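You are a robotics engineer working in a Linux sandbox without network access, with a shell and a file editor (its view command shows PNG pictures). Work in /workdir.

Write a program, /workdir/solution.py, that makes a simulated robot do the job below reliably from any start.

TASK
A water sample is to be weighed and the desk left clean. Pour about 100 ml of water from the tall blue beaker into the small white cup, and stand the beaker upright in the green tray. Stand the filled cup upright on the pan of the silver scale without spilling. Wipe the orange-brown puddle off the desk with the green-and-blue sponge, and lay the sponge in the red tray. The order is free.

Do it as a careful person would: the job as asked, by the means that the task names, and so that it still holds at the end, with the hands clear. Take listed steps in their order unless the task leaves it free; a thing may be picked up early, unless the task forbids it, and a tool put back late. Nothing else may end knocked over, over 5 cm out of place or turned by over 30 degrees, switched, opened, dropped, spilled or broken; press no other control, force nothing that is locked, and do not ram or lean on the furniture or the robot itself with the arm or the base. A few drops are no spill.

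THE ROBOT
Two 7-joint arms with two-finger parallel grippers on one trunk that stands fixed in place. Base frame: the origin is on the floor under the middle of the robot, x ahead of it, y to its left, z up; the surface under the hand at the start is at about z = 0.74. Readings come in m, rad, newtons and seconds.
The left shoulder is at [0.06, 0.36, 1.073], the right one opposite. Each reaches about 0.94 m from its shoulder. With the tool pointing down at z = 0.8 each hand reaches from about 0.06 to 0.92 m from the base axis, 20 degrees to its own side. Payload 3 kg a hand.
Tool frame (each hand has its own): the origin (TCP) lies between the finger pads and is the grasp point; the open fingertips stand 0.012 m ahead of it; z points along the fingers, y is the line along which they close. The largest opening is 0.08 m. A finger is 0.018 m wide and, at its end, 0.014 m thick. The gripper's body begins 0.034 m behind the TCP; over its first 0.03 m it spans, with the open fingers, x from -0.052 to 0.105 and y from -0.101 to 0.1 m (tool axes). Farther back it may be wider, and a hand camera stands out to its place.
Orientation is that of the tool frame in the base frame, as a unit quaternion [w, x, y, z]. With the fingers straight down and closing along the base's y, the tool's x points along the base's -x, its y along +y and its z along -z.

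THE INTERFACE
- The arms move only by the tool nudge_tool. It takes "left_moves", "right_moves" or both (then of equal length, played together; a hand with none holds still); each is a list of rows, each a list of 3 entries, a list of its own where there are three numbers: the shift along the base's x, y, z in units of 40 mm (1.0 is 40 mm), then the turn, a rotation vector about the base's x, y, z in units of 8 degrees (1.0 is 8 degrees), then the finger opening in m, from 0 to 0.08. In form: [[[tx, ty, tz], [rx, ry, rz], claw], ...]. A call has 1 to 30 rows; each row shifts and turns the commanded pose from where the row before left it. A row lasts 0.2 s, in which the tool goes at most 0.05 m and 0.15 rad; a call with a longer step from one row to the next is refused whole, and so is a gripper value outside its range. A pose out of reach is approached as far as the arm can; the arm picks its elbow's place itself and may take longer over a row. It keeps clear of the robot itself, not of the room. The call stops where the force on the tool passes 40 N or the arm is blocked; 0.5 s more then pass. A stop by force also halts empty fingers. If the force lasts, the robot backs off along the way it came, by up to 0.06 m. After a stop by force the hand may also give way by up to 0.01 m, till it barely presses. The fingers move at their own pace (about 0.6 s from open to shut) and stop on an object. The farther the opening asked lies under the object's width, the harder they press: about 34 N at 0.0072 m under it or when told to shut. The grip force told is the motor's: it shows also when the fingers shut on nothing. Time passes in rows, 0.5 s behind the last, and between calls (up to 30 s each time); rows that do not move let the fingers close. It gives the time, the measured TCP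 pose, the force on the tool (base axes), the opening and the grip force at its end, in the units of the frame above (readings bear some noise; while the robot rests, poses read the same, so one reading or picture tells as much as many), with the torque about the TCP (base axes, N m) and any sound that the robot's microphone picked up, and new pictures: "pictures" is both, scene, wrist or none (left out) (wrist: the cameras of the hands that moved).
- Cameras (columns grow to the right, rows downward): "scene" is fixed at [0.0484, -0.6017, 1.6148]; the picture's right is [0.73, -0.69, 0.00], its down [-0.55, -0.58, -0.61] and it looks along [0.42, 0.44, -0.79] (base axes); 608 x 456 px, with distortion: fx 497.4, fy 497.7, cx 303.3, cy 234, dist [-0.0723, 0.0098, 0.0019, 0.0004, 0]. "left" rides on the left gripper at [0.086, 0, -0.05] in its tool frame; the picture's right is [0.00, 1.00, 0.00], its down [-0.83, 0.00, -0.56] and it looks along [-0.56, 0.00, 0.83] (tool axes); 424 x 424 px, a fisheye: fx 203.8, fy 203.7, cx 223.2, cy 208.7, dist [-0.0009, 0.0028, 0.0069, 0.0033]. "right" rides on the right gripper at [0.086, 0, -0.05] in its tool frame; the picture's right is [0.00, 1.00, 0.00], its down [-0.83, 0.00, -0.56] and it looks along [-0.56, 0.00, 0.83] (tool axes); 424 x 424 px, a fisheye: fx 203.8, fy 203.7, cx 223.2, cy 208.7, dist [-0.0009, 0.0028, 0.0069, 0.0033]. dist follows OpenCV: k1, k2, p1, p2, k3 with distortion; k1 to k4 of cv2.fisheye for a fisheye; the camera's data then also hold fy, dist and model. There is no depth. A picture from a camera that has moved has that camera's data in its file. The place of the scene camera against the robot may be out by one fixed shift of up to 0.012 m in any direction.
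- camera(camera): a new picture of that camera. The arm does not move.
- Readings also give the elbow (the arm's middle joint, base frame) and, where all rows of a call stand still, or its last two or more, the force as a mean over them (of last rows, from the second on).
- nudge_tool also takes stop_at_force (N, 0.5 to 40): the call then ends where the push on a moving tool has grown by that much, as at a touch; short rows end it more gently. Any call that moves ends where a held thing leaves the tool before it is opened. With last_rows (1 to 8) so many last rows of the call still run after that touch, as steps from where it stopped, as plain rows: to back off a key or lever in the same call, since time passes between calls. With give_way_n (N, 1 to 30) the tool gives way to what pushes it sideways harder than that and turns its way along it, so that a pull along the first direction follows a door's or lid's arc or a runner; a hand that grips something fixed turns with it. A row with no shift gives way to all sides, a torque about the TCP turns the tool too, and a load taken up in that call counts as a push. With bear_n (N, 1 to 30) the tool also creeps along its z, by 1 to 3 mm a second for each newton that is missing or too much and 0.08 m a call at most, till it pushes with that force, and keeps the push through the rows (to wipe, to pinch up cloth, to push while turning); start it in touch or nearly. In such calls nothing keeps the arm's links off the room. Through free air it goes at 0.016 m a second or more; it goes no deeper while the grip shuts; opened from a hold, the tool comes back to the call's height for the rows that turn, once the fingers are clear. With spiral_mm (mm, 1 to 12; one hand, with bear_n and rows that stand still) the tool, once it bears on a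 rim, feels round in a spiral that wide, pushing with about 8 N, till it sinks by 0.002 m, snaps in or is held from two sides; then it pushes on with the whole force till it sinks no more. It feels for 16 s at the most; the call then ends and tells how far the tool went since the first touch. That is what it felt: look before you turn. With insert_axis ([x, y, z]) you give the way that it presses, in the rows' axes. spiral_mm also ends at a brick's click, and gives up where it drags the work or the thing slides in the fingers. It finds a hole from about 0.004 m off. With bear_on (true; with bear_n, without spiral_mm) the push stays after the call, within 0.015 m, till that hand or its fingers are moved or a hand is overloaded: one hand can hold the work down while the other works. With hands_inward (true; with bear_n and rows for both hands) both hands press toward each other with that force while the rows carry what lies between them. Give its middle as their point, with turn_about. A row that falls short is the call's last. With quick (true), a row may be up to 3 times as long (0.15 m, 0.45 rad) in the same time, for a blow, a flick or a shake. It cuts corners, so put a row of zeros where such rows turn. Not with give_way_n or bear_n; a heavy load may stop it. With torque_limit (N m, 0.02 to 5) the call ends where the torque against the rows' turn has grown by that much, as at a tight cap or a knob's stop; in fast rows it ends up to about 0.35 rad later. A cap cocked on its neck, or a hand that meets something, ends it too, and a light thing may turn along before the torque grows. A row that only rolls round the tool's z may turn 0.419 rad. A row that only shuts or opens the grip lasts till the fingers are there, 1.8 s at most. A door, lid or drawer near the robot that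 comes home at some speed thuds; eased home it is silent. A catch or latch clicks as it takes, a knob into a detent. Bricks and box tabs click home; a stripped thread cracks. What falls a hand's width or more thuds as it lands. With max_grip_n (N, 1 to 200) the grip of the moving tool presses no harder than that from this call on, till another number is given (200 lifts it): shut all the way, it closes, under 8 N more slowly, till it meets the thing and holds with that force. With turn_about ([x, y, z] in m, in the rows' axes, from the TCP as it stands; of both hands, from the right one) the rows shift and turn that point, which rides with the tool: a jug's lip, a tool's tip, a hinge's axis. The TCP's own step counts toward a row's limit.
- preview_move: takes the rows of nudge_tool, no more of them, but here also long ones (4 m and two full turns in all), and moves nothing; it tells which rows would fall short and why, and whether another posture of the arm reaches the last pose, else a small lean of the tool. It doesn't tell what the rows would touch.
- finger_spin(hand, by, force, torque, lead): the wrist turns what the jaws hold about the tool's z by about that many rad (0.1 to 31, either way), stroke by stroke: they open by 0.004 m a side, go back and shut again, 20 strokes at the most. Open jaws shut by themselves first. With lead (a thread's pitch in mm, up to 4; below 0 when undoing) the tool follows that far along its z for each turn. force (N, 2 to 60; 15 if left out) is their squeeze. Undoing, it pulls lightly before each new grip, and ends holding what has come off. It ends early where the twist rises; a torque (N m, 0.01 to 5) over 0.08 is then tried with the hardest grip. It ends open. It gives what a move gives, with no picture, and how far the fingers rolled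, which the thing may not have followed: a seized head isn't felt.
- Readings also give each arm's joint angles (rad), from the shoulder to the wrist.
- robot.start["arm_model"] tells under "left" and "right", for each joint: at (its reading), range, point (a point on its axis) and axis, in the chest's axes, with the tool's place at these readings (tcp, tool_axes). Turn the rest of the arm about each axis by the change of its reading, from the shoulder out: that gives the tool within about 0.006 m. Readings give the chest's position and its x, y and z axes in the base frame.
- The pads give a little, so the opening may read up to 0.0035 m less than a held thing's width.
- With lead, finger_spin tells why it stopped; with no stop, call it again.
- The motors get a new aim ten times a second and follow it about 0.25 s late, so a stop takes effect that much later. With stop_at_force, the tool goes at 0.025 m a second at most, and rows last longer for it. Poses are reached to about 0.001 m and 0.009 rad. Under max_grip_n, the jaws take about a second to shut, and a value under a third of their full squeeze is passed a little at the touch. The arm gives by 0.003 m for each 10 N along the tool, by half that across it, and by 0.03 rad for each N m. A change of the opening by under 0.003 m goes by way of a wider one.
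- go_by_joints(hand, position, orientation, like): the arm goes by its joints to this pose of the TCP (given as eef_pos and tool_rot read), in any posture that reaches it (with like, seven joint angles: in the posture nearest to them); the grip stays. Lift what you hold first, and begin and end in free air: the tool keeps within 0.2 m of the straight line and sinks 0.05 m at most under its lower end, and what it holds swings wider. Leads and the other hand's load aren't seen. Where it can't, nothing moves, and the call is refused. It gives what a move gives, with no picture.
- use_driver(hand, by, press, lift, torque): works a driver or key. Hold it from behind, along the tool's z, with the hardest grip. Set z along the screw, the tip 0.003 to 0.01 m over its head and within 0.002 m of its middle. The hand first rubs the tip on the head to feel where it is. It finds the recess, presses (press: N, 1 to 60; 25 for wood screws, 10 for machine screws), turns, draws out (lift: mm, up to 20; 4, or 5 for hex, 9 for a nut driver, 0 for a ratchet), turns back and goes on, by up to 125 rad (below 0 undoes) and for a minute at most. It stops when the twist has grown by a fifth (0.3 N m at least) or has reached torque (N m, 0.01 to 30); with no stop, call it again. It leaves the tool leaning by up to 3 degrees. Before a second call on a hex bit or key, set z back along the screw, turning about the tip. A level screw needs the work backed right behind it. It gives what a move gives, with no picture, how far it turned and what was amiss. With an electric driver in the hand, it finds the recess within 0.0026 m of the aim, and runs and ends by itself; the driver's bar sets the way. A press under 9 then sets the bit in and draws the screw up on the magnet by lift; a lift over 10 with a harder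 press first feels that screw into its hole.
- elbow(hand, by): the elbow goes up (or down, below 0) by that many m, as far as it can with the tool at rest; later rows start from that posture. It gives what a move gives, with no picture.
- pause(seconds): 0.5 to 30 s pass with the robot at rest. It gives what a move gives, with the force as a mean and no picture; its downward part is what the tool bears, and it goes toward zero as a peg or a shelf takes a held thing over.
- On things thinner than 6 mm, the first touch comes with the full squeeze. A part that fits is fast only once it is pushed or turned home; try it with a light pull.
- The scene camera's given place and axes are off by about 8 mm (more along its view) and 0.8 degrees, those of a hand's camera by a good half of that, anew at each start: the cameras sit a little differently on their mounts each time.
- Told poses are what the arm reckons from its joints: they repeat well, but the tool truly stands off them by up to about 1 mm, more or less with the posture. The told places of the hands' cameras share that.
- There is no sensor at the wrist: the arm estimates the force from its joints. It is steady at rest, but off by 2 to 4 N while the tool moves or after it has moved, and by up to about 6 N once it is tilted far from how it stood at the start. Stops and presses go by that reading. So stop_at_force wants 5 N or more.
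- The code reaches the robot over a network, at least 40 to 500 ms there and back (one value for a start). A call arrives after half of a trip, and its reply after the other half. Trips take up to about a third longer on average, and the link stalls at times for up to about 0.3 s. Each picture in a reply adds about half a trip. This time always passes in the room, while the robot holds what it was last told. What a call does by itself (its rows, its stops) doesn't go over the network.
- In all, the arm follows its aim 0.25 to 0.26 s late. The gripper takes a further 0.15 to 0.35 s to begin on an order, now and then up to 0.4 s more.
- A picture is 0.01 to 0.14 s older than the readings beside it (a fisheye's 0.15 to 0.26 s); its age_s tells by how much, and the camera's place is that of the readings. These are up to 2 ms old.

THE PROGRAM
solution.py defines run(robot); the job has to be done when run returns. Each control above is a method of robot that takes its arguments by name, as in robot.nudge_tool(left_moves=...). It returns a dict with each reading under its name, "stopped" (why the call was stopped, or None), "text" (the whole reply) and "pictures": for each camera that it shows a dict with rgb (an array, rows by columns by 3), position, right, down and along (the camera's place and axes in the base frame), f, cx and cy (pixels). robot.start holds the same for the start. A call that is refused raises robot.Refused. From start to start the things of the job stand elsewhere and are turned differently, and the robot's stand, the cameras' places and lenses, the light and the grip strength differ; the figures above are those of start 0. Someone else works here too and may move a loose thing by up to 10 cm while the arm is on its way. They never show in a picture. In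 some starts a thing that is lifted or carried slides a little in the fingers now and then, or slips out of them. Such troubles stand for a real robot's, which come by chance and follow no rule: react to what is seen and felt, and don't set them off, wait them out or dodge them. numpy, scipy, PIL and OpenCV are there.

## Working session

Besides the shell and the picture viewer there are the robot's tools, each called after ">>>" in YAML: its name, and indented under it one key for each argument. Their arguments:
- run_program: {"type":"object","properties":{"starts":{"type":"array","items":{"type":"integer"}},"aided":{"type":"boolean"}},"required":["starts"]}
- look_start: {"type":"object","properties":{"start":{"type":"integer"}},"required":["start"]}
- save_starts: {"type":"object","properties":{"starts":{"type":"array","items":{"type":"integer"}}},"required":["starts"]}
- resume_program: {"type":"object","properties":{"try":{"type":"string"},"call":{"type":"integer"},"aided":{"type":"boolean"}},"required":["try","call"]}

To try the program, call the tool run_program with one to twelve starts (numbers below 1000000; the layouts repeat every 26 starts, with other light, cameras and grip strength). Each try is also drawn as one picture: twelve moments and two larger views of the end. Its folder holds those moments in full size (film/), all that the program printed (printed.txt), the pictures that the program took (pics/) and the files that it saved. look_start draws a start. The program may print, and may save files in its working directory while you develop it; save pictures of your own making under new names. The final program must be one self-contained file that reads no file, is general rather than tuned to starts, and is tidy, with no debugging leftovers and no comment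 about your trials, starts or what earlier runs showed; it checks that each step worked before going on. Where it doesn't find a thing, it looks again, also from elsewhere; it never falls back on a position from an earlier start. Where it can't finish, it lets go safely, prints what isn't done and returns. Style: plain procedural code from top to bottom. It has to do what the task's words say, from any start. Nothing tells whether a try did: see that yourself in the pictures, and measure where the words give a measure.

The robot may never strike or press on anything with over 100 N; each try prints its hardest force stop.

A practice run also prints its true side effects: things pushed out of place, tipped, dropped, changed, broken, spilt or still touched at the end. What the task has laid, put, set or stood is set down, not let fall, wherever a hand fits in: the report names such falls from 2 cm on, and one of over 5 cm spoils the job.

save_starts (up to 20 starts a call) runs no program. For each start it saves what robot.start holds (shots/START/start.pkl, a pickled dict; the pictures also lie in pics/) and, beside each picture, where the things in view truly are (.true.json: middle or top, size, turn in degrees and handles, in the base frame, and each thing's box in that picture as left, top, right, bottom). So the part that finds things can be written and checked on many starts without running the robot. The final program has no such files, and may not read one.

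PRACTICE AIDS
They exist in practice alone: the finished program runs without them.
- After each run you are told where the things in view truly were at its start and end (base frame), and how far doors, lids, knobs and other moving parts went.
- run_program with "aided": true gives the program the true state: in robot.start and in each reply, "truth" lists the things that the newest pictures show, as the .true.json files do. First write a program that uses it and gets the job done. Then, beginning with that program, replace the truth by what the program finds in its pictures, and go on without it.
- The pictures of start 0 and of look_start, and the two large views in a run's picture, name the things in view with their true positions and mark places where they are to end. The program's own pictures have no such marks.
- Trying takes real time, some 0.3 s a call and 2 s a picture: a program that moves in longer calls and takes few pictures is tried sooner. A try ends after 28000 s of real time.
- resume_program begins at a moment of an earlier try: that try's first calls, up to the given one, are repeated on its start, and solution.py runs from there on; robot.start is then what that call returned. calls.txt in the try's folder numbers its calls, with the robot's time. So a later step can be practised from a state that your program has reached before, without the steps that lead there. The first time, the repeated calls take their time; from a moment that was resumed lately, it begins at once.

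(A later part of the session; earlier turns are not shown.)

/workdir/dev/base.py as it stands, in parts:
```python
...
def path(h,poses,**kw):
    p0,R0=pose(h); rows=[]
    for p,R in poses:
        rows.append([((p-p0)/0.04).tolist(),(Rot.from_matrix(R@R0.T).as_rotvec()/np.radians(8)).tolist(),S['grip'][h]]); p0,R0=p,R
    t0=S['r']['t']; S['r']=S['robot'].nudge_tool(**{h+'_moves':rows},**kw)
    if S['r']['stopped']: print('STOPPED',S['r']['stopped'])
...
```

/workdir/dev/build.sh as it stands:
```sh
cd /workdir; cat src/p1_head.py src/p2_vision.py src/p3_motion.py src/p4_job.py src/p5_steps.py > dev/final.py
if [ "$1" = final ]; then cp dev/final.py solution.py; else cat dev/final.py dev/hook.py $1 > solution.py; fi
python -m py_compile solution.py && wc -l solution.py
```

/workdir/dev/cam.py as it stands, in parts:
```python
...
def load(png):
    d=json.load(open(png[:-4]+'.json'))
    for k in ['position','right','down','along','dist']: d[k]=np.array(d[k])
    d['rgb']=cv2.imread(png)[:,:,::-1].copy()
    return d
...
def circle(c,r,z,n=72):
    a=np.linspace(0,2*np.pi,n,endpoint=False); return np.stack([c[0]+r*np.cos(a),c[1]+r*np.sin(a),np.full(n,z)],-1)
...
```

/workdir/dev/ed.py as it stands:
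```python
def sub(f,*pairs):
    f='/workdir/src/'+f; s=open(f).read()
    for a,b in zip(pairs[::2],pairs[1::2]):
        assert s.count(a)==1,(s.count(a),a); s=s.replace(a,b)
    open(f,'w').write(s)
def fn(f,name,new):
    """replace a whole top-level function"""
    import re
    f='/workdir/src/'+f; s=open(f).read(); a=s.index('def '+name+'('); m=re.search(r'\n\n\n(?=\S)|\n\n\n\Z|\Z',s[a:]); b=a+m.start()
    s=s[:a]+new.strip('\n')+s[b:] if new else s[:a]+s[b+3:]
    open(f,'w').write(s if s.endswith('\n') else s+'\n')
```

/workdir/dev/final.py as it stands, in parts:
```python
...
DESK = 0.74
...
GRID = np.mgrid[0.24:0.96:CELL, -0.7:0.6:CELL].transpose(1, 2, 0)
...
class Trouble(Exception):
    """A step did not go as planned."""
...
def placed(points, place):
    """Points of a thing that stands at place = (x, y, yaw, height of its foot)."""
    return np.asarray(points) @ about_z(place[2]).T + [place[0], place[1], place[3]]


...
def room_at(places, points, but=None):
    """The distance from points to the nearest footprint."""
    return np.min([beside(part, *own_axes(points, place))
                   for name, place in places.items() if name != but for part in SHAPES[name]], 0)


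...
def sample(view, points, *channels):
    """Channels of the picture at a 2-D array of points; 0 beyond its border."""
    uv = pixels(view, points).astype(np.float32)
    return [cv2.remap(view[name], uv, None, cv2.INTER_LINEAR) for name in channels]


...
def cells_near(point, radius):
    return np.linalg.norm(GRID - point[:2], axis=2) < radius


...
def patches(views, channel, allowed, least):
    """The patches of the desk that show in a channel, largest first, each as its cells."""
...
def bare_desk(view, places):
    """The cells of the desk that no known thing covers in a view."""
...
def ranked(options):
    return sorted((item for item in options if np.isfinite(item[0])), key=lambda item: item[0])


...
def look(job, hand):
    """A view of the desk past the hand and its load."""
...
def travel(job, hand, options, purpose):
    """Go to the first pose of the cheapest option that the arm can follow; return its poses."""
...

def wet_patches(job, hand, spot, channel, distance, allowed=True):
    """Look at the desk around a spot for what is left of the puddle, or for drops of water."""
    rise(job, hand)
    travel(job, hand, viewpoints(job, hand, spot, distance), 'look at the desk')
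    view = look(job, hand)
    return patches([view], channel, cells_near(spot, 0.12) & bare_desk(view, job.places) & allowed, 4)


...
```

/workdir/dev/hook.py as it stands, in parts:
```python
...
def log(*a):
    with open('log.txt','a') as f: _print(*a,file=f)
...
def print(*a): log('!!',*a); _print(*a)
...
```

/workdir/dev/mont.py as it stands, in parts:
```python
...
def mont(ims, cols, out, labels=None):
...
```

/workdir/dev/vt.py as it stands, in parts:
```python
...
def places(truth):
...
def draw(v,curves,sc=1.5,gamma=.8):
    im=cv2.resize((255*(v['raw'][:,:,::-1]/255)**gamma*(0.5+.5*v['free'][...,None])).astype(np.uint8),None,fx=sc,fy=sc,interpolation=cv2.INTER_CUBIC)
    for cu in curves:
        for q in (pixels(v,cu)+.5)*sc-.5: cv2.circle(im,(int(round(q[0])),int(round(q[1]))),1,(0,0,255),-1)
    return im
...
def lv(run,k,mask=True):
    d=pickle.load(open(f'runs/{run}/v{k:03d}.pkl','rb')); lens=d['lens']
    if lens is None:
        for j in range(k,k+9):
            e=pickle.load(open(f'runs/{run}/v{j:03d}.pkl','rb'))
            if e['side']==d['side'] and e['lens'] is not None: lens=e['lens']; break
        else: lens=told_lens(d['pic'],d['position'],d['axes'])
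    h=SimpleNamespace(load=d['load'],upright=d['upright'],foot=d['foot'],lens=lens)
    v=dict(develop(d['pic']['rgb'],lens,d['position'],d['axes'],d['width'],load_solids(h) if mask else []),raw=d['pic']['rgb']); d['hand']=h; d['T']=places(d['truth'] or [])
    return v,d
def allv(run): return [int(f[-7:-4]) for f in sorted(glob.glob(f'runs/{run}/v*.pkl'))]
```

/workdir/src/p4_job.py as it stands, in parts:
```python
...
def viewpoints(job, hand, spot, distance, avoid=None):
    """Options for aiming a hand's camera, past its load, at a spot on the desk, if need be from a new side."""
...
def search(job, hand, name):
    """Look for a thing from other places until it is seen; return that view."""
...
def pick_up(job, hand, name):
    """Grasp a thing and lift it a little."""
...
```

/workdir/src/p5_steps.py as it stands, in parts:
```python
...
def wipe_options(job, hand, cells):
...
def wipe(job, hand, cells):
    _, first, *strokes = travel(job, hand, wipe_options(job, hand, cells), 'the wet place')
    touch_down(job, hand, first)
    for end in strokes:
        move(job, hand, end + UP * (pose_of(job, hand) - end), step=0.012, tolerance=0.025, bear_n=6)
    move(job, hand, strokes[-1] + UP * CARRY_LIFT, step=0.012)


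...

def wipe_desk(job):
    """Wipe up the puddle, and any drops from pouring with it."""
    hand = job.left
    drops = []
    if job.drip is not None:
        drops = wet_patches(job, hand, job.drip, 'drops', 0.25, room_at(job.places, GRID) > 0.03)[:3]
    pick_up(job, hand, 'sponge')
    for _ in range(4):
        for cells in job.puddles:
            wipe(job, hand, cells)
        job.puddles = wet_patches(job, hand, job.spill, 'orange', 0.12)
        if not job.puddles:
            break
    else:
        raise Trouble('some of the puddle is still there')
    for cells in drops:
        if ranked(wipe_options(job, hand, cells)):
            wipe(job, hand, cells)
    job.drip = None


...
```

View /workdir/dev/v.png

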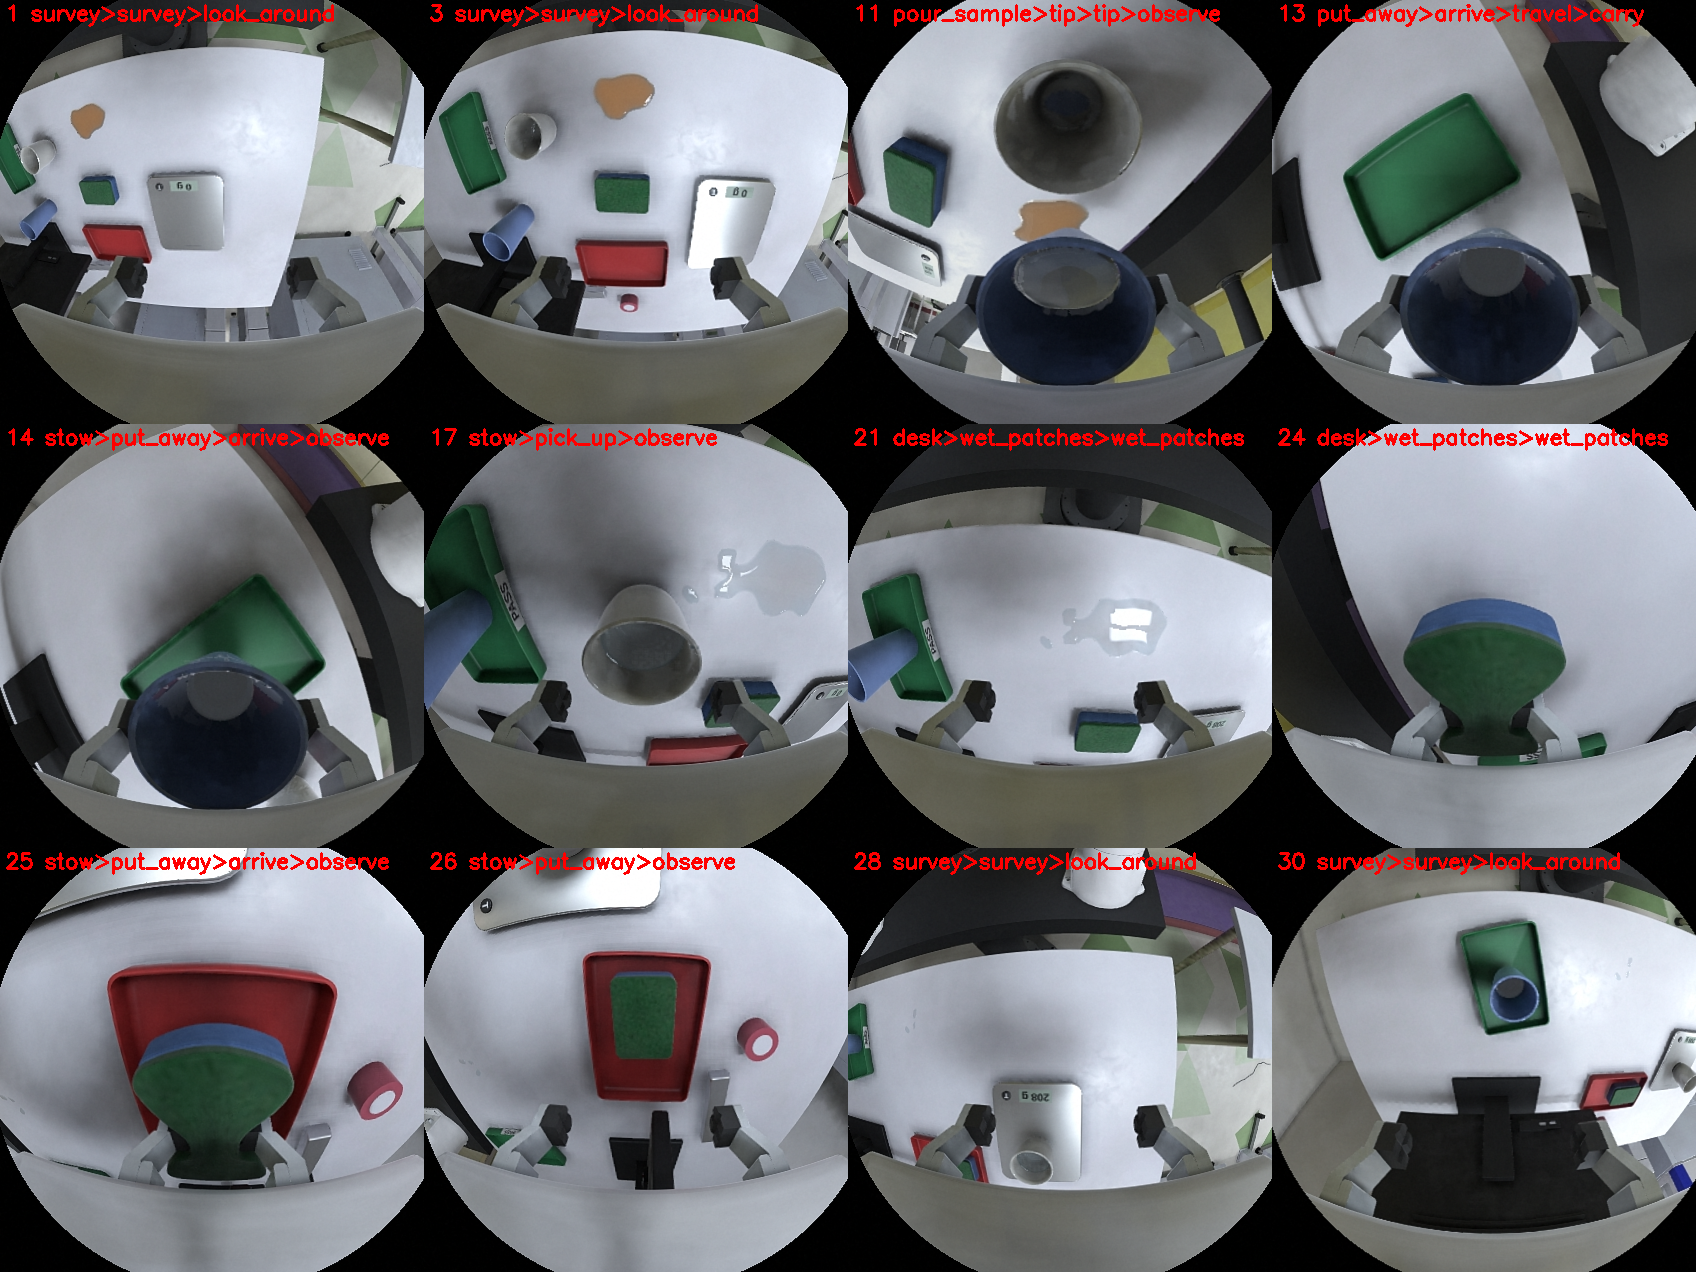

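```bash
cd /workdir; export PYTHONPATH=dev:$PYTHONPATH; cat dev/pourexp.py; diff <(sed -n '/^def tip/,/^def pour_sample/p' dev/final_a.py) <(sed -n '/^def tip/,/^def pour_sample/p' dev/final.py); cat > /tmp/d.py <<'E'
from vt import *
ims=[];lab=[]
for run in sorted(os.path.basename(r) for r in glob.glob('runs/050*')+glob.glob('runs/042*')):
    D={k:pickle.load(open(f'runs/{run}/v{k:03d}.pkl','rb')) for k in allv(run)}
    t=[k for k,d in D.items() if 'tip' in d['where']]; w=[k for k,d in D.items() if 'wet_patches' in d['where'] and not d['load']]
    if not t or not w: continue
    cup=D[t[-1]]['places']['cup']; yaw=D[t[-1]]['pose'][3]
    v,d=lv(run,w[0]); g=np.mgrid[-0.08:0.08:0.0008,-0.08:0.18:0.0008].transpose(1,2,0)[...,::-1]
    pts=placed(np.dstack([g,np.zeros(g.shape[:2])]).reshape(-1,3),[cup[0],cup[1],yaw,DESK]).reshape(*g.shape[:2],3)
    im=sample(dict(v,raw=v['raw'].astype(np.float32)),pts,'raw')[0]; m=np.median(im,(0,1)); im=np.clip(150+(im/m-1)*400,0,255).astype(np.uint8)[:,:,::-1].copy()
    cv2.circle(im,(100,100),44,(0,0,255),1); ims.append(im); lab.append(run.replace('_start',' '))
mont(ims,5,'dev/v.png',lab)
E
python /tmp/d.py
```

```text
LIP_PATH = np.array([(0, 0.07, 0.088), (20, 0.028, 0.076), (30, 0.018, 0.070), (40, 0.012, 0.06), (50, 0.012, 0.048),
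                     (60, 0.012, 0.0414), (70, 0.012, 0.036), (82, 0.012, 0.031), (92, 0.012, 0.031)])
def run(robot):
    r=robot.start
    job=SimpleNamespace(robot=robot,reply=r); hand=new_hand('right',-1); hand.opening=0.0; hand.yaw=60*DEG
    T={t['name']:t for t in r['truth']}; cup=[*T['small white cup']['centre'][:2],DESK]
    hand.upright=-35*DEG; hand.foot=np.array([-0.002,0,-0.1035]); yaw=pose_of(job,hand)[3]
    def show():
        pic,p,a=snapshot(job,hand); r=job.reply
        T={t['name']:t for t in r['truth']}; b=T['blue beaker']
        v=develop(pic['rgb'],told_lens(pic,p,a),p,a,0.06,[])
        print(r['t'],r['stopped'],r['right_gripper_width'],r['right_gripper_force'],'tilt',b['tilt'],np.round((b['centre']-p)@a*1000,1),T['small white cup']['centre'],water_ml(v,'cup',np.array([*T['small white cup']['centre'][:2],DESK])))
    move(job, hand, *pour_poses(hand, cup, yaw, [0, 20, 30, 36])); show()
    tilt=82.3
    tilts = [*np.arange(tilt, 37, -3)[::-1], *np.arange(tilt - 7.5, 30, -7.5), 30]
    play(job, hand, pour_poses(hand, cup, yaw, tilts)); show()
    move(job, hand, *pour_poses(hand, cup, yaw, [20, 0])); show()
4c4
<     move(job, hand, *pour_poses(hand, expected, yaw, [0, 20, 30, 36]))
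---
>     move(job, hand, *pour_poses(hand, expected, yaw, [0, 20, 30, DRY_TILT]))
9c9
<     tilts = [*np.arange(tilt, 37, -3)[::-1], *np.arange(tilt - 7.5, 30, -7.5), 30]
---
>     tilts = [*np.arange(tilt, DRY_TILT + 1, -3)[::-1], *np.arange(tilt - 7.5, 30, -7.5), 30]
```

View /workdir/dev/v.png

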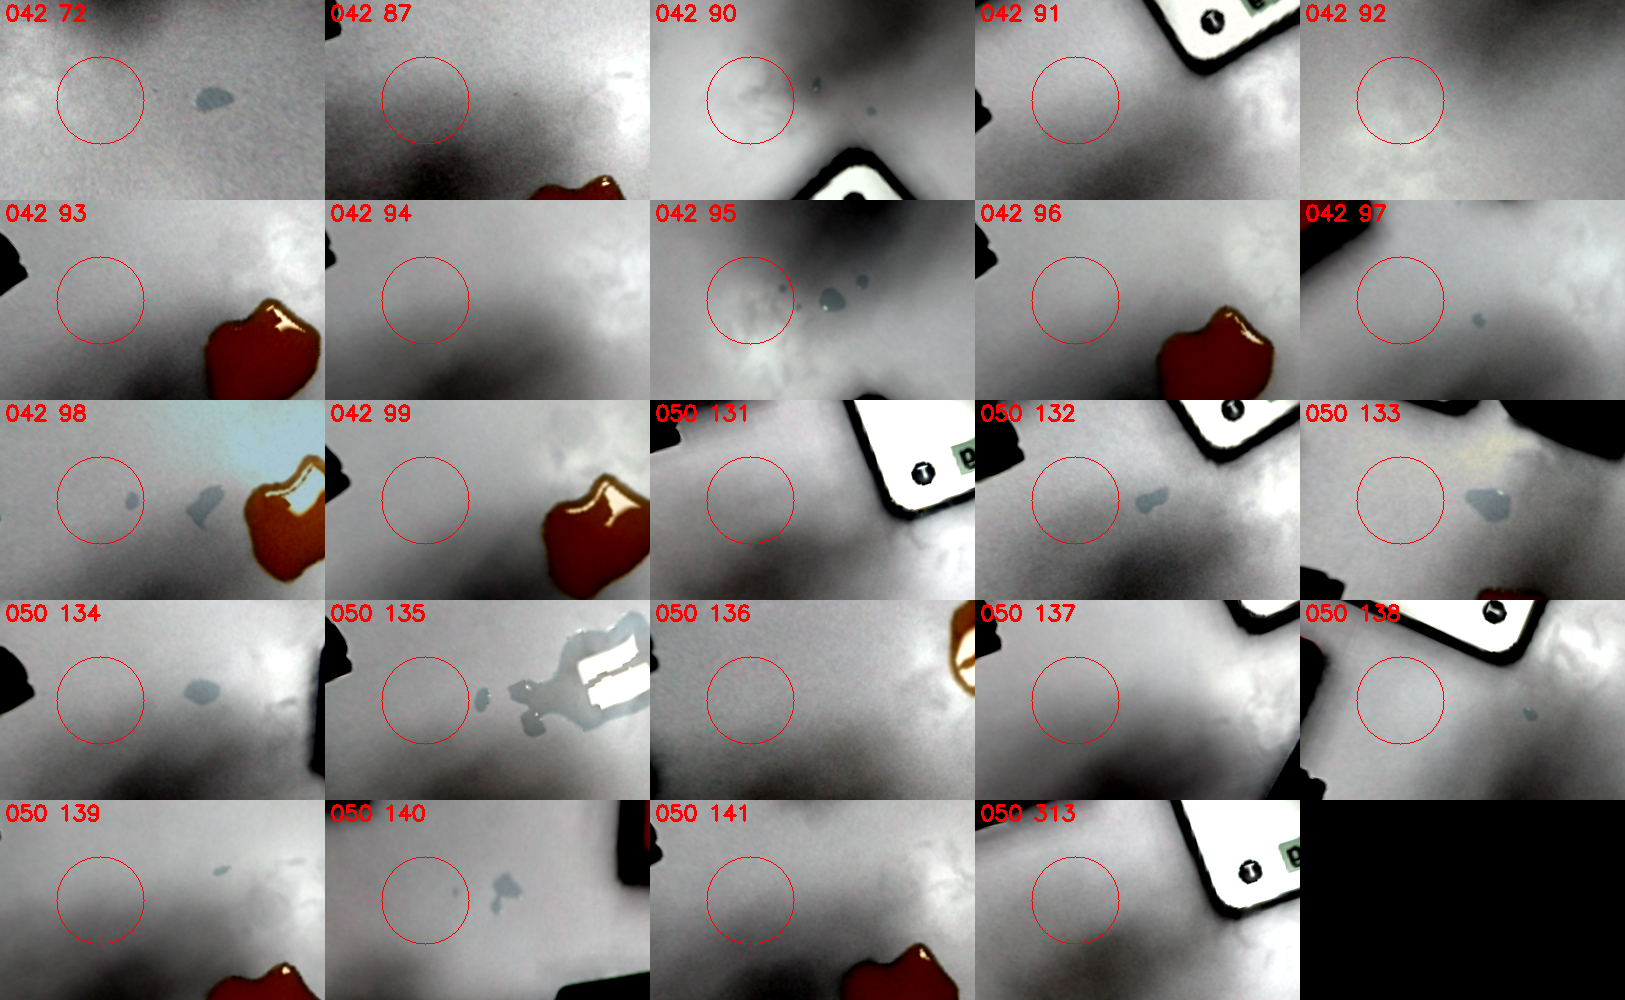

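```bash
cd /workdir; export PYTHONPATH=dev:$PYTHONPATH; cat > /tmp/d.py <<'E'
from vt import *
ims=[];lab=[];n=0
for run in sorted(os.path.basename(r) for r in glob.glob('runs/050*')+glob.glob('runs/04[234]*')):
    D={k:pickle.load(open(f'runs/{run}/v{k:03d}.pkl','rb')) for k in allv(run)}
    w=[k for k,d in D.items() if 'wet_patches' in d['where'] and d['load']]
    import re
    m=re.search(r'puddle \[\d+\] \[ ?([-\d.]+) +([-\d.]+) *\]',open(f'runs/{run}/log.txt').read())
    for k in w:
        v,d=lv(run,k); spill=np.array([float(m[1]),float(m[2])]); n+=1
        pl={a:b for a,b in d['places'].items() if a!='sponge'}
        p=patches([v],'drops',cells_near(spill,.12)&bare_desk(v,d['places'])&(room_at(pl,GRID)>.03),4)
        if p:
            print(run,k,[(len(c),np.round(c.mean(0)-spill,3).tolist()) for c in p])
            ims.append(draw(v,[np.c_[c,np.full(len(c),DESK)] for c in p],1,1)); lab.append(run.replace('_start',' '))
print(n)
if ims: mont(ims,4,'dev/v.png',lab)
E
python /tmp/d.py
```

```text
42
```

View /workdir/dev/v.png

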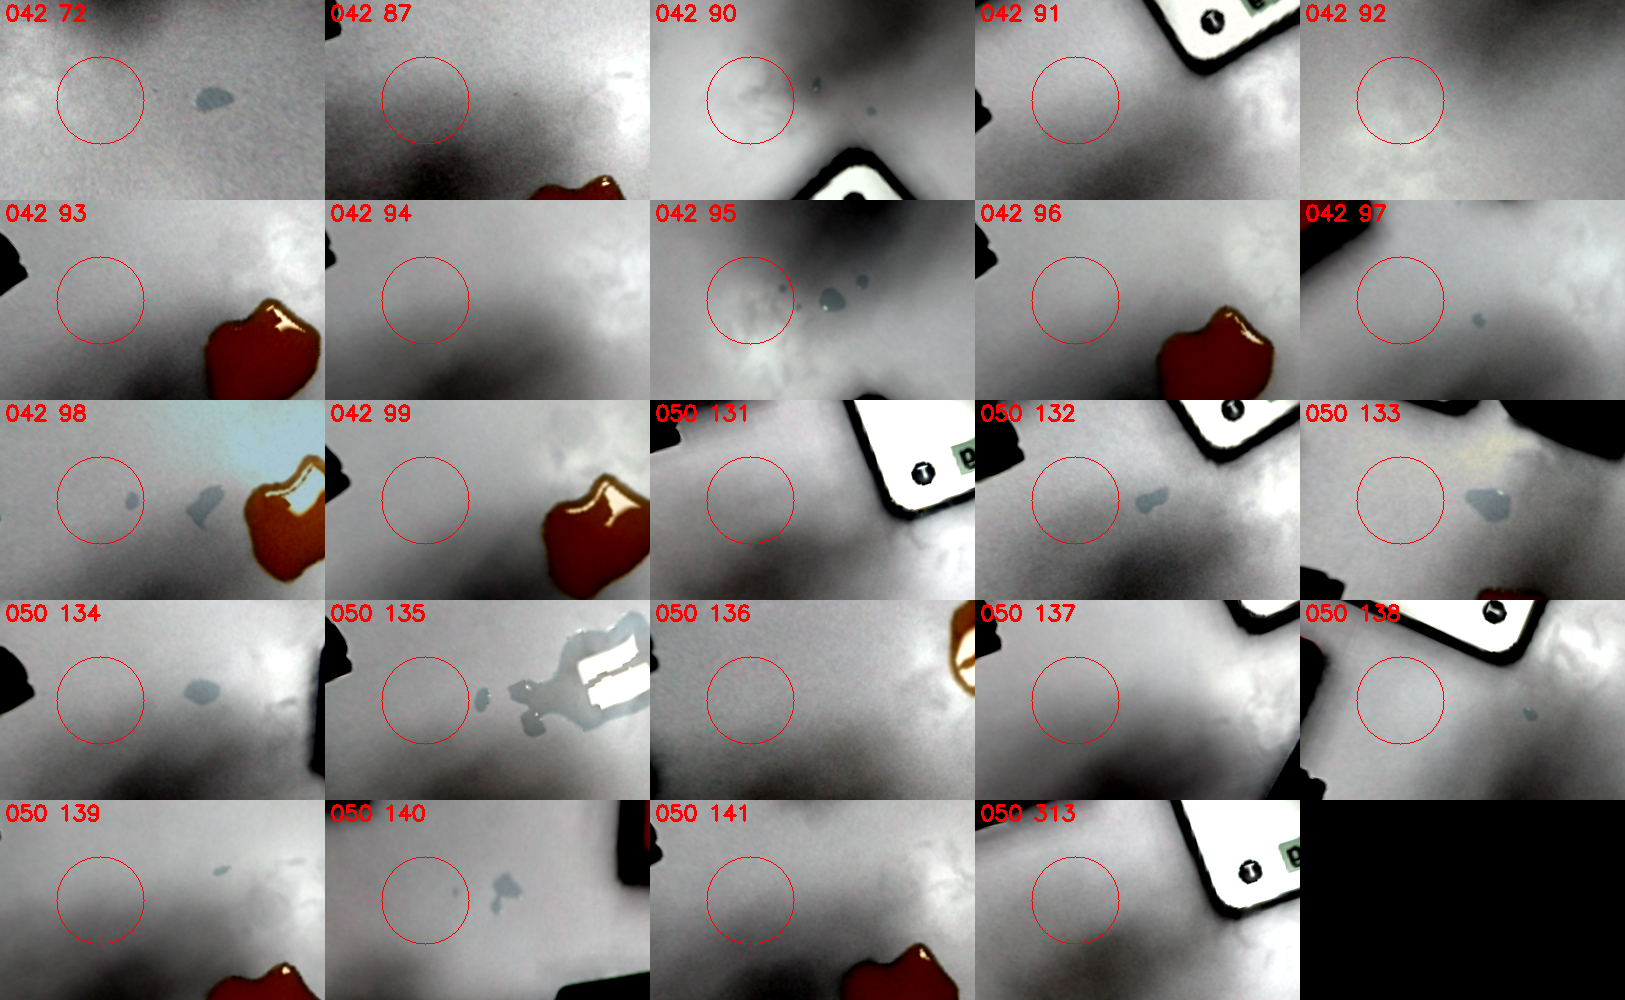

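```bash
cd /workdir/src; cat > /tmp/e.py <<'E'
from ed import *
fn('p5_steps.py','wet_patches','''
def wet_patches(job, hand, spot, channel, distance, margin=0):
    """Look past the sponge at the desk around a spot, for wet patches that lie a margin from all things."""
    travel(job, hand, viewpoints(job, hand, spot, distance), 'look at the desk')
    view = look(job, hand)
    others = {name: place for name, place in job.places.items() if name != hand.load}
    allowed = cells_near(spot, 0.13) & bare_desk(view, others) & (room_at(others, GRID) > margin)
    return patches([view], channel, allowed, 4)


def wipe_drops(job, hand):
    """Wipe up water that dripped from the beaker, as far as the sponge can get at it."""
    for _ in range(2):
        drops = wet_patches(job, hand, job.drip, 'drops', 0.17, 0.03)[:3]
        drops = [cells for cells in drops if ranked(wipe_options(job, hand, cells))]
        if not drops:
            return
        for cells in drops:
            wipe(job, hand, cells)
''')
fn('p5_steps.py','wipe_desk','''
def wipe_desk(job):
    """Wipe up the puddle, and then any drops from pouring."""
    hand = job.left
    pick_up(job, hand, 'sponge')
    for _ in range(4):
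        for cells in job.puddles:
            wipe(job, hand, cells)
        job.puddles = wet_patches(job, hand, job.spill, 'orange', 0.12)
        if not job.puddles:
            break
    else:
        raise Trouble('some of the puddle is still there')
    if job.drip is not None:
        wipe_drops(job, hand)
''')
E
PYTHONPATH=../dev:$PYTHONPATH python /tmp/e.py; cd ..; sh dev/build.sh; python dev/lint.py
```

```text
1321 solution.py
unused local likely_places {'score'}
unused {'run'}
blank runs []
```

>>> run_program:
  starts: [132,133,134,135,140,95,98]
  aided: true

```text
start 132: the program ran to its end; ended at 303 s after 162 calls; force stops 0; side effects: none; picture: runs/051_start132/film.png
truly, at the start (base frame, m): blue beaker middle [0.471, -0.195, 0.8], turned -82.0 degrees; small white cup middle [0.613, 0.076, 0.779], turned 0.0 degrees; green pass tray middle [0.461, -0.447, 0.752], turned -52.0 degrees; kitchen scale pan top [0.702, 0.27, 0.758], turned -90.0 degrees; sponge middle [0.332, 0.373, 0.756]; red rework tray middle [0.784, 0.04, 0.752], turned 90.0 degrees; small monitor middle [0.794, -0.304, 0.932], turned 90.0 degrees; kitchen scale tare button middle [0.598, 0.215, 0.759], slid to -0.0 (shut 0.0, open 0.002); kitchen scale middle [0.684, 0.27, 0.749], turned -90.0 degrees
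truly, at the end (base frame, m): blue beaker middle [0.462, -0.446, 0.804], turned -11.0 degrees; small white cup middle [0.702, 0.269, 0.797], turned 4.0 degrees; green pass tray middle [0.461, -0.447, 0.752], turned -52.0 degrees; kitchen scale pan top [0.702, 0.27, 0.758], turned -90.0 degrees; sponge middle [0.783, 0.071, 0.76]; red rework tray middle [0.784, 0.04, 0.752], turned 90.0 degrees
truly, parts that move: kitchen scale tare button slides from 0 (shut) to 2 (open) mm: -0 at the start, -0 to -0 on the way, -0 at the end
Done.

start 133: the program ran to its end; ended at 283 s after 148 calls; force stops 0; side effects: none; picture: runs/051_start133/film.png
truly, at the start (base frame, m): blue beaker middle [0.503, -0.004, 0.8], turned 160.0 degrees; small white cup middle [0.469, 0.141, 0.779], turned -158.0 degrees; green pass tray middle [0.397, -0.304, 0.752], turned 50.0 degrees; kitchen scale pan top [0.568, 0.308, 0.758], turned -90.0 degrees; sponge middle [0.367, 0.268, 0.756]; red rework tray middle [0.65, 0.078, 0.752], turned 90.0 degrees; small monitor middle [0.659, -0.266, 0.932], turned 90.0 degrees; kitchen scale middle [0.55, 0.308, 0.749], turned -90.0 degrees; kitchen scale tare button middle [0.464, 0.253, 0.759], slid to -0.0 (shut 0.0, open 0.002); guide rail middle [0.778, -0.061, 0.751], turned 98.0 degrees
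truly, at the end (base frame, m): blue beaker middle [0.397, -0.305, 0.804], turned 145.0 degrees; small white cup middle [0.567, 0.308, 0.797], turned -151.0 degrees; green pass tray middle [0.397, -0.304, 0.752], turned 50.0 degrees; kitchen scale pan top [0.568, 0.308, 0.758], turned -90.0 degrees; sponge middle [0.651, 0.113, 0.76]; red rework tray middle [0.65, 0.078, 0.752], turned 90.0 degrees; small monitor middle [0.659, -0.266, 0.932], turned 90.0 degrees; kitchen scale tare button middle [0.464, 0.253, 0.759], slid to -0.0 (shut 0.0, open 0.002); kitchen scale middle [0.55, 0.308, 0.749], turned -90.0 degrees
truly, parts that move: kitchen scale tare button slides from 0 (shut) to 2 (open) mm: -0 at the start, -0 to -0 on the way, -0 at the end
Done.

start 134: the program ran to its end; ended at 1172 s after 807 calls; force stops 0; side effects: white cup tipped; spilled 54 ml or g; fail tray was pushed out of place; something was spilt; picture: runs/051_start134/film.png
truly, at the start (base frame, m): blue beaker middle [0.401, -0.18, 0.8], turned -75.0 degrees; small white cup middle [0.543, -0.088, 0.779], turned -107.0 degrees; green pass tray middle [0.539, -0.41, 0.752], turned 145.0 degrees; kitchen scale pan top [0.663, 0.17, 0.758], turned -90.0 degrees; sponge middle [0.421, 0.078, 0.756]; red rework tray middle [0.745, -0.06, 0.752], turned 90.0 degrees; small monitor middle [0.755, -0.404, 0.932], turned 90.0 degrees; kitchen scale middle [0.645, 0.17, 0.749], turned -90.0 degrees; kitchen scale tare button middle [0.559, 0.115, 0.759], slid to -0.0 (shut 0.0, open 0.002)
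truly, at the end (base frame, m): blue beaker middle [0.538, -0.408, 0.804], turned 55.0 degrees; small white cup middle [0.641, -0.009, 0.773], turned 165.0 degrees; green pass tray middle [0.539, -0.41, 0.752], turned 145.0 degrees; kitchen scale pan top [0.663, 0.17, 0.758], turned -90.0 degrees; sponge middle [0.811, -0.022, 0.76]; red rework tray middle [0.797, -0.051, 0.752], turned 68.0 degrees; small monitor middle [0.755, -0.404, 0.932], turned 90.0 degrees
truly, parts that move: kitchen scale tare button slides from 0 (shut) to 2 (open) mm: -0 at the start, -0 to -0 on the way, -0 at the end
Trying to stand the filled cup on the scale: the cup slid in the left hand
Trying to lay the sponge in the red tray: the left hand has no clear way to look for the red tray
Trying to wipe up the puddle: the left hand has no clear way to the wet place
Trying to wipe up the puddle: the left hand has no clear way to the wet place
Trying to wipe up the puddle: the left hand has no clear way to the wet place
Trying to wipe up the puddle: the left hand has no clear way to the wet place
Trying to wipe up the puddle: the left hand has no clear way to the wet place
Not seen: cup
Not done: stand the filled cup on the scale; wipe up the puddle

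start 135: the program ran to its end; ended at 249 s after 147 calls; force stops 0; side effects: none; picture: runs/051_start135/film.png
truly, at the start (base frame, m): blue beaker middle [0.575, -0.23, 0.8], turned 37.0 degrees; small white cup middle [0.398, -0.139, 0.779], turned 81.0 degrees; green pass tray middle [0.402, -0.331, 0.752], turned -168.0 degrees; kitchen scale pan top [0.619, 0.22, 0.758], turned -90.0 degrees; sponge middle [0.52, 0.001, 0.756]; red rework tray middle [0.701, -0.01, 0.752], turned 90.0 degrees; small monitor middle [0.711, -0.354, 0.932], turned 90.0 degrees; kitchen scale tare button middle [0.515, 0.165, 0.759], slid to -0.0 (shut 0.0, open 0.002); kitchen scale middle [0.601, 0.22, 0.749], turned -90.0 degrees
truly, at the end (base frame, m): blue beaker middle [0.404, -0.331, 0.804], turned -18.0 degrees; small white cup middle [0.618, 0.219, 0.797], turned 78.0 degrees; green pass tray middle [0.402, -0.331, 0.752], turned -168.0 degrees; kitchen scale pan top [0.619, 0.22, 0.758], turned -90.0 degrees; sponge middle [0.699, 0.021, 0.76]; red rework tray middle [0.701, -0.01, 0.752], turned 90.0 degrees; small monitor middle [0.711, -0.354, 0.932], turned 90.0 degrees
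truly, parts that move: kitchen scale tare button slides from 0 (shut) to 2 (open) mm: -0 at the start, -0 to -0 on the way, -0 at the end
Done.

start 140: the program ran to its end; ended at 271 s after 157 calls; force stops 0; side effects: none; picture: runs/051_start140/film.png
truly, at the start (base frame, m): blue beaker middle [0.558, -0.372, 0.8], turned -62.0 degrees; small white cup middle [0.594, -0.203, 0.779], turned 116.0 degrees; green pass tray middle [0.364, -0.431, 0.752], turned 74.0 degrees; kitchen scale pan top [0.652, 0.22, 0.758], turned -90.0 degrees; sponge middle [0.485, -0.053, 0.756]; red rework tray middle [0.703, 0.03, 0.752], turned -177.0 degrees; small monitor middle [0.744, -0.354, 0.932], turned 90.0 degrees; kitchen scale tare button middle [0.548, 0.165, 0.759], slid to -0.0 (shut 0.0, open 0.002); kitchen scale middle [0.634, 0.22, 0.749], turned -90.0 degrees; wire spool middle [0.883, -0.004, 0.755], turned 90.0 degrees
truly, at the end (base frame, m): blue beaker middle [0.365, -0.432, 0.804], turned -121.0 degrees; small white cup middle [0.648, 0.221, 0.797], turned 118.0 degrees; green pass tray middle [0.364, -0.431, 0.752], turned 74.0 degrees; kitchen scale pan top [0.652, 0.22, 0.758], turned -90.0 degrees; sponge middle [0.688, 0.029, 0.76]; red rework tray middle [0.703, 0.03, 0.752], turned -177.0 degrees; small monitor middle [0.744, -0.354, 0.932], turned 90.0 degrees
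truly, parts that move: kitchen scale tare button slides from 0 (shut) to 2 (open) mm: -0 at the start, -0 to -0 on the way, -0 at the end
Done.

start 95: the program ran to its end; ended at 243 s after 150 calls; force stops 0; side effects: none; picture: runs/051_start95/film.png
truly, at the start (base frame, m): blue beaker middle [0.523, 0.006, 0.8], turned 178.0 degrees; small white cup middle [0.497, 0.178, 0.779], turned 62.0 degrees; green pass tray middle [0.64, -0.301, 0.752], turned 81.0 degrees; kitchen scale pan top [0.738, 0.27, 0.758], turned -90.0 degrees; sponge middle [0.333, 0.386, 0.756]; red rework tray middle [0.82, 0.04, 0.752], turned 90.0 degrees; small monitor middle [0.83, -0.304, 0.932], turned 90.0 degrees; kitchen scale tare button middle [0.634, 0.215, 0.759], slid to -0.0 (shut 0.0, open 0.002); kitchen scale middle [0.72, 0.27, 0.749], turned -90.0 degrees
truly, at the end (base frame, m): blue beaker middle [0.633, -0.342, 0.804], turned 110.0 degrees; small white cup middle [0.738, 0.27, 0.797], turned 62.0 degrees; green pass tray middle [0.64, -0.301, 0.752], turned 81.0 degrees; kitchen scale pan top [0.738, 0.27, 0.758], turned -90.0 degrees; sponge middle [0.818, 0.075, 0.76]; red rework tray middle [0.82, 0.04, 0.752], turned 90.0 degrees
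truly, parts that move: kitchen scale tare button slides from 0 (shut) to 2 (open) mm: -0 at the start, -0 to -0 on the way, -0 at the end
Done.

start 98: the program ran to its end; ended at 237 s after 147 calls; force stops 0; side effects: none; picture: runs/051_start98/film.png
truly, at the start (base frame, m): blue beaker middle [0.688, -0.143, 0.8], turned 113.0 degrees; small white cup middle [0.469, -0.104, 0.779], turned -100.0 degrees; green pass tray middle [0.459, -0.42, 0.752], turned 113.0 degrees; kitchen scale pan top [0.755, 0.22, 0.758], turned -90.0 degrees; sponge middle [0.452, 0.136, 0.756]; red rework tray middle [0.77, 0.005, 0.752], turned -3.0 degrees; kitchen scale tare button middle [0.651, 0.165, 0.759], slid to -0.0 (shut 0.0, open 0.002); small monitor middle [0.846, -0.354, 0.932], turned 90.0 degrees; kitchen scale middle [0.737, 0.22, 0.749], turned -90.0 degrees
truly, at the end (base frame, m): blue beaker middle [0.458, -0.418, 0.804], turned 103.0 degrees; small white cup middle [0.754, 0.218, 0.797], turned -108.0 degrees; green pass tray middle [0.459, -0.42, 0.752], turned 113.0 degrees; kitchen scale pan top [0.755, 0.22, 0.758], turned -90.0 degrees; sponge middle [0.738, 0.006, 0.76]; red rework tray middle [0.77, 0.005, 0.752], turned -3.0 degrees
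truly, parts that move: kitchen scale tare button slides from 0 (shut) to 2 (open) mm: -0 at the start, -0 to -0 on the way, -0 at the end
Done.
```

```bash
cd /workdir; grep -H "wet drops" runs/051_*/log.txt; cut -c1-220 runs/051_start134/log.txt | sed -n '20,75p'
```

```text
runs/051_start132/log.txt:  t216 v24 wet drops [(15, [0.574, 0.131])]
runs/051_start132/log.txt:  t235 v25 wet drops []
runs/051_start133/log.txt:  t220 v25 wet drops []
runs/051_start134/log.txt:  t277 v41 wet drops [(21, [0.516, 0.059])]
runs/051_start134/log.txt:  t292 v42 wet drops [(8, [0.454, 0.054]), (4, [0.55, -0.022])]
runs/051_start135/log.txt:  t193 v24 wet drops []
runs/051_start140/log.txt:  t194 v24 wet drops [(28, [0.594, -0.123])]
runs/051_start140/log.txt:  t214 v25 wet drops []
runs/051_start95/log.txt:  t183 v24 wet drops []
runs/051_start98/log.txt:  t187 v24 wet drops []
    ML v12 beaker 61
    dw beaker -0.3 lift 47 [ 0.48 -0.  ]
    dw beaker -0.3 lift 10 [ 0.49 -0.26]
    inhand v13 [-2.900e+00  1.000e-01 -1.023e+02] err [ 0.8 -0.6 -0.3]
    dw beaker -0.3 lift 46 [ 0.49 -0.26]
    inhand v14 [  -2.8    0.  -102.5] err [ 0.3 -0.5  0.5]
  t87 v14 stow>put_away>arrive green tray SEEN err [-1.   1.5] pose [0.538, -0.409, 0.889, 129.121, -34.992] moved {}
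  t92 stow>put_away>set_down>touch_down {'stop_at_force': 5} stop=stopped in row 16 (right hand) z=0.8465 F=[-1.3, 1.2, -0.1] w=0.063 
  t96 v15 stow>put_away beaker SEEN err [ 0.4 -0.6] pose [0.536, -0.407, 0.91, 128.72, -35.229] moved {}
  t109 v16 stow>pick_up>arrive cup SEEN err [0.2 0.1] pose [0.54, -0.087, 0.9, 1.948, 0.111] moved {}
  t111 v17 stow>pick_up cup SEEN err [ 2.9 -0.3] pose [0.543, -0.088, 0.846, 1.947, -0.223] moved {}
  t118 HOLD cup stow>pick_up>move [ 2.5 -0.1 15.7] tilt 0 top -789 lean 0 w 0.0685
    dw cup 0.0 lift 10 [ 0.55 -0.09]
    dw cup 0.0 lift 10 [0.6  0.02]
    inhand v18 [  1.1   0.6 -87.1] err [  3.5   1.6 -32.4]
    dw cup 0.0 lift 14 [0.6  0.02]
    inhand v19 [  1.4   0.3 -87.4] err [  3.9   1.3 -32.7]
!! Trying to stand the filled cup on the scale: the cup slid in the left hand
  t224 survey missing ['cup'] {'monitor': [0.759, -0.406], 'green tray': [0.541, -0.412], 'red tray': [0.751, -0.061], 'scale': [0.641, 0.171], 'beaker': [0.541, -0.409], 'cup': [0.598, 0.025], 'sponge': [0.42, 0.078]} p
  t232 v38 wipe_desk>pick_up>arrive sponge SEEN err [-0.5 -0.8] pose [0.42, 0.078, 0.899, 37.694, 10.011] moved {}
  t234 v39 wipe_desk>pick_up sponge SEEN err [-0.1 -0.2] pose [0.421, 0.077, 0.8, 37.694, 10.011] moved {}
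  t243 HOLD sponge wipe_desk>pick_up>move [ 1.3 -0.   6.6] tilt None top 17 lean 0 w 0.0246
  t251 wipe_desk>wipe>touch_down {'stop_at_force': 5} stop=stopped in row 18 (left hand): z=0.7618 F=[0.4, 1.5, 1.9] w=0.0246 
  t255 wipe_desk>wipe>move {'bear_n': 6} stop=None z=0.7599 F=[-1.1, -2.6, 5.6] w=0.0246 
  t258 wipe_desk>wipe>move {'bear_n': 6} stop=None z=0.759 F=[-0.3, 3.8, 4.6] w=0.0246 
  t262 wipe_desk>wipe>move {'bear_n': 6} stop=None z=0.759 F=[-0.2, -1.8, 4.8] w=0.0246 
  t266 wipe_desk>wipe>move {'bear_n': 6} stop=None z=0.7589 F=[-0.2, 3.5, 5.0] w=0.0248 
  t269 wipe_desk>wipe>move {'bear_n': 6} stop=None z=0.7586 F=[0.2, -3.0, 6.0] w=0.0246 
  t273 v40 wet orange []
  t277 v41 wet drops [(21, [0.516, 0.059])]
  t285 wipe_desk>wipe_drops>wipe>touch_down {'stop_at_force': 5} stop=stopped in row 18 (left hand): z=0.7621 F=[0.9, 1.6, 1.8] w=0.0246 
  t286 wipe_desk>wipe_drops>wipe>move {'bear_n': 6} stop=None z=0.7603 F=[0.0, -0.1, 3.2] w=0.0246 
  t288 wipe_desk>wipe_drops>wipe>move {'bear_n': 6} stop=None z=0.7593 F=[0.4, 2.4, 5.7] w=0.0246 
  t292 v42 wet drops [(8, [0.454, 0.054]), (4, [0.55, -0.022])]
  t300 wipe_desk>wipe_drops>wipe>touch_down {'stop_at_force': 5} stop=stopped in row 18 (left hand): z=0.7621 F=[0.3, 2.3, 2.2] w=0.0246 
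  t303 wipe_desk>wipe_drops>wipe>move {'bear_n': 6} stop=None z=0.7593 F=[1.8, -1.5, 4.9] w=0.0246 
  t305 wipe_desk>wipe_drops>wipe>move {'bear_n': 6} stop=None z=0.759 F=[0.5, 4.7, 5.1] w=0.0246 
  t313 v43 stow>put_away>arrive red tray SEEN err [0.  1.7] pose [0.75, -0.03, 0.808, -74.092, 9.984] moved {'red tray': [45.0, 10.0]}
  t317 v44 stow>put_away>arrive red tray NOT SEEN err [-2.   0.7] pose [0.807, -0.021, 0.815, -27.354, 18.425] moved {}
!! Trying to lay the sponge in the red tray: the left hand has no clear way to look for the red tray
  t326 clear_hands>stand_down>put_on_desk>set_down>touch_down {'stop_at_force': 5} stop=stopped in row 19 (left hand): z=0.7614 F=[1.2, 0.9, 2.4] w=0.0246 
  t422 survey missing ['cup'] {'monitor': [0.759, -0.407], 'green tray': [0.541, -0.412], 'red tray': [0.804, -0.052], 'scale': [0.642, 0.171], 'beaker': [0.54, -0.409], 'cup': [0.598, 0.025], 'sponge': [0.602, -0.145]} 
  t430 v63 wipe_desk>pick_up>arrive sponge SEEN err [-0.1  1.9] pose [0.602, -0.144, 0.9, -57.865, 18.526] moved {}
  t433 v64 wipe_desk>pick_up sponge SEEN err [0.2 1.3] pose [0.6, -0.142, 0.8, -57.896, 17.773] moved {}
  t443 HOLD sponge wipe_desk>pick_up>move [ 2.8 -0.9  9.8] tilt None top 19 lean 0 w 0.0246
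!! Trying to wipe up the puddle: the left hand has no clear way to the wet place
  t449 clear_hands>stand_down>put_on_desk>set_down>touch_down {'stop_at_force': 5} stop=stopped in row 18 (left hand): z=0.7638 F=[0.5, 1.4, 2.1] w=0.0248 
  t546 survey missing ['cup'] {'monitor': [0.759, -0.406], 'green tray': [0.541, -0.412], 'red tray': [0.808, -0.052], 'scale': [0.641, 0.171], 'beaker': [0.541, -0.409], 'cup': [0.598, 0.025], 'sponge': [0.601, -0.142]}
  t553 v83 wipe_desk>pick_up>arrive sponge SEEN err [-0.1  0.8] pose [0.6, -0.142, 0.9, -57.504, 17.773] moved {}
  t556 v84 wipe_desk>pick_up sponge SEEN err [0.6 0.5] pose [0.599, -0.14, 0.801, -57.924, 18.339] moved {}
  t565 HOLD sponge wipe_desk>pick_up>move [ 2.3 -1.3  9. ] tilt None top 18 lean 0 w 0.0248
!! Trying to wipe up the puddle: the left hand has no clear way to the wet place
  t571 clear_hands>stand_down>put_on_desk>set_down>touch_down {'stop_at_force': 5} stop=stopped in row 18 (left hand): z=0.7639 F=[-0.7, 2.0, 0.5] w=0.0239 
  t668 survey missing ['cup'] {'monitor': [0.759, -0.406], 'green tray': [0.542, -0.412], 'red tray': [0.808, -0.052], 'scale': [0.641, 0.172], 'beaker': [0.541, -0.409], 'cup': [0.598, 0.025], 'sponge': [0.602, -0.141]}
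  t675 v103 wipe_desk>pick_up>arrive sponge SEEN err [0.5 1.3] pose [0.602, -0.14, 0.899, -57.487, 17.971] moved {}
  t678 v104 wipe_desk>pick_up sponge SEEN err [0.6 0.9] pose [0.599, -0.139, 0.8, -58.009, 18.023] moved {}
```

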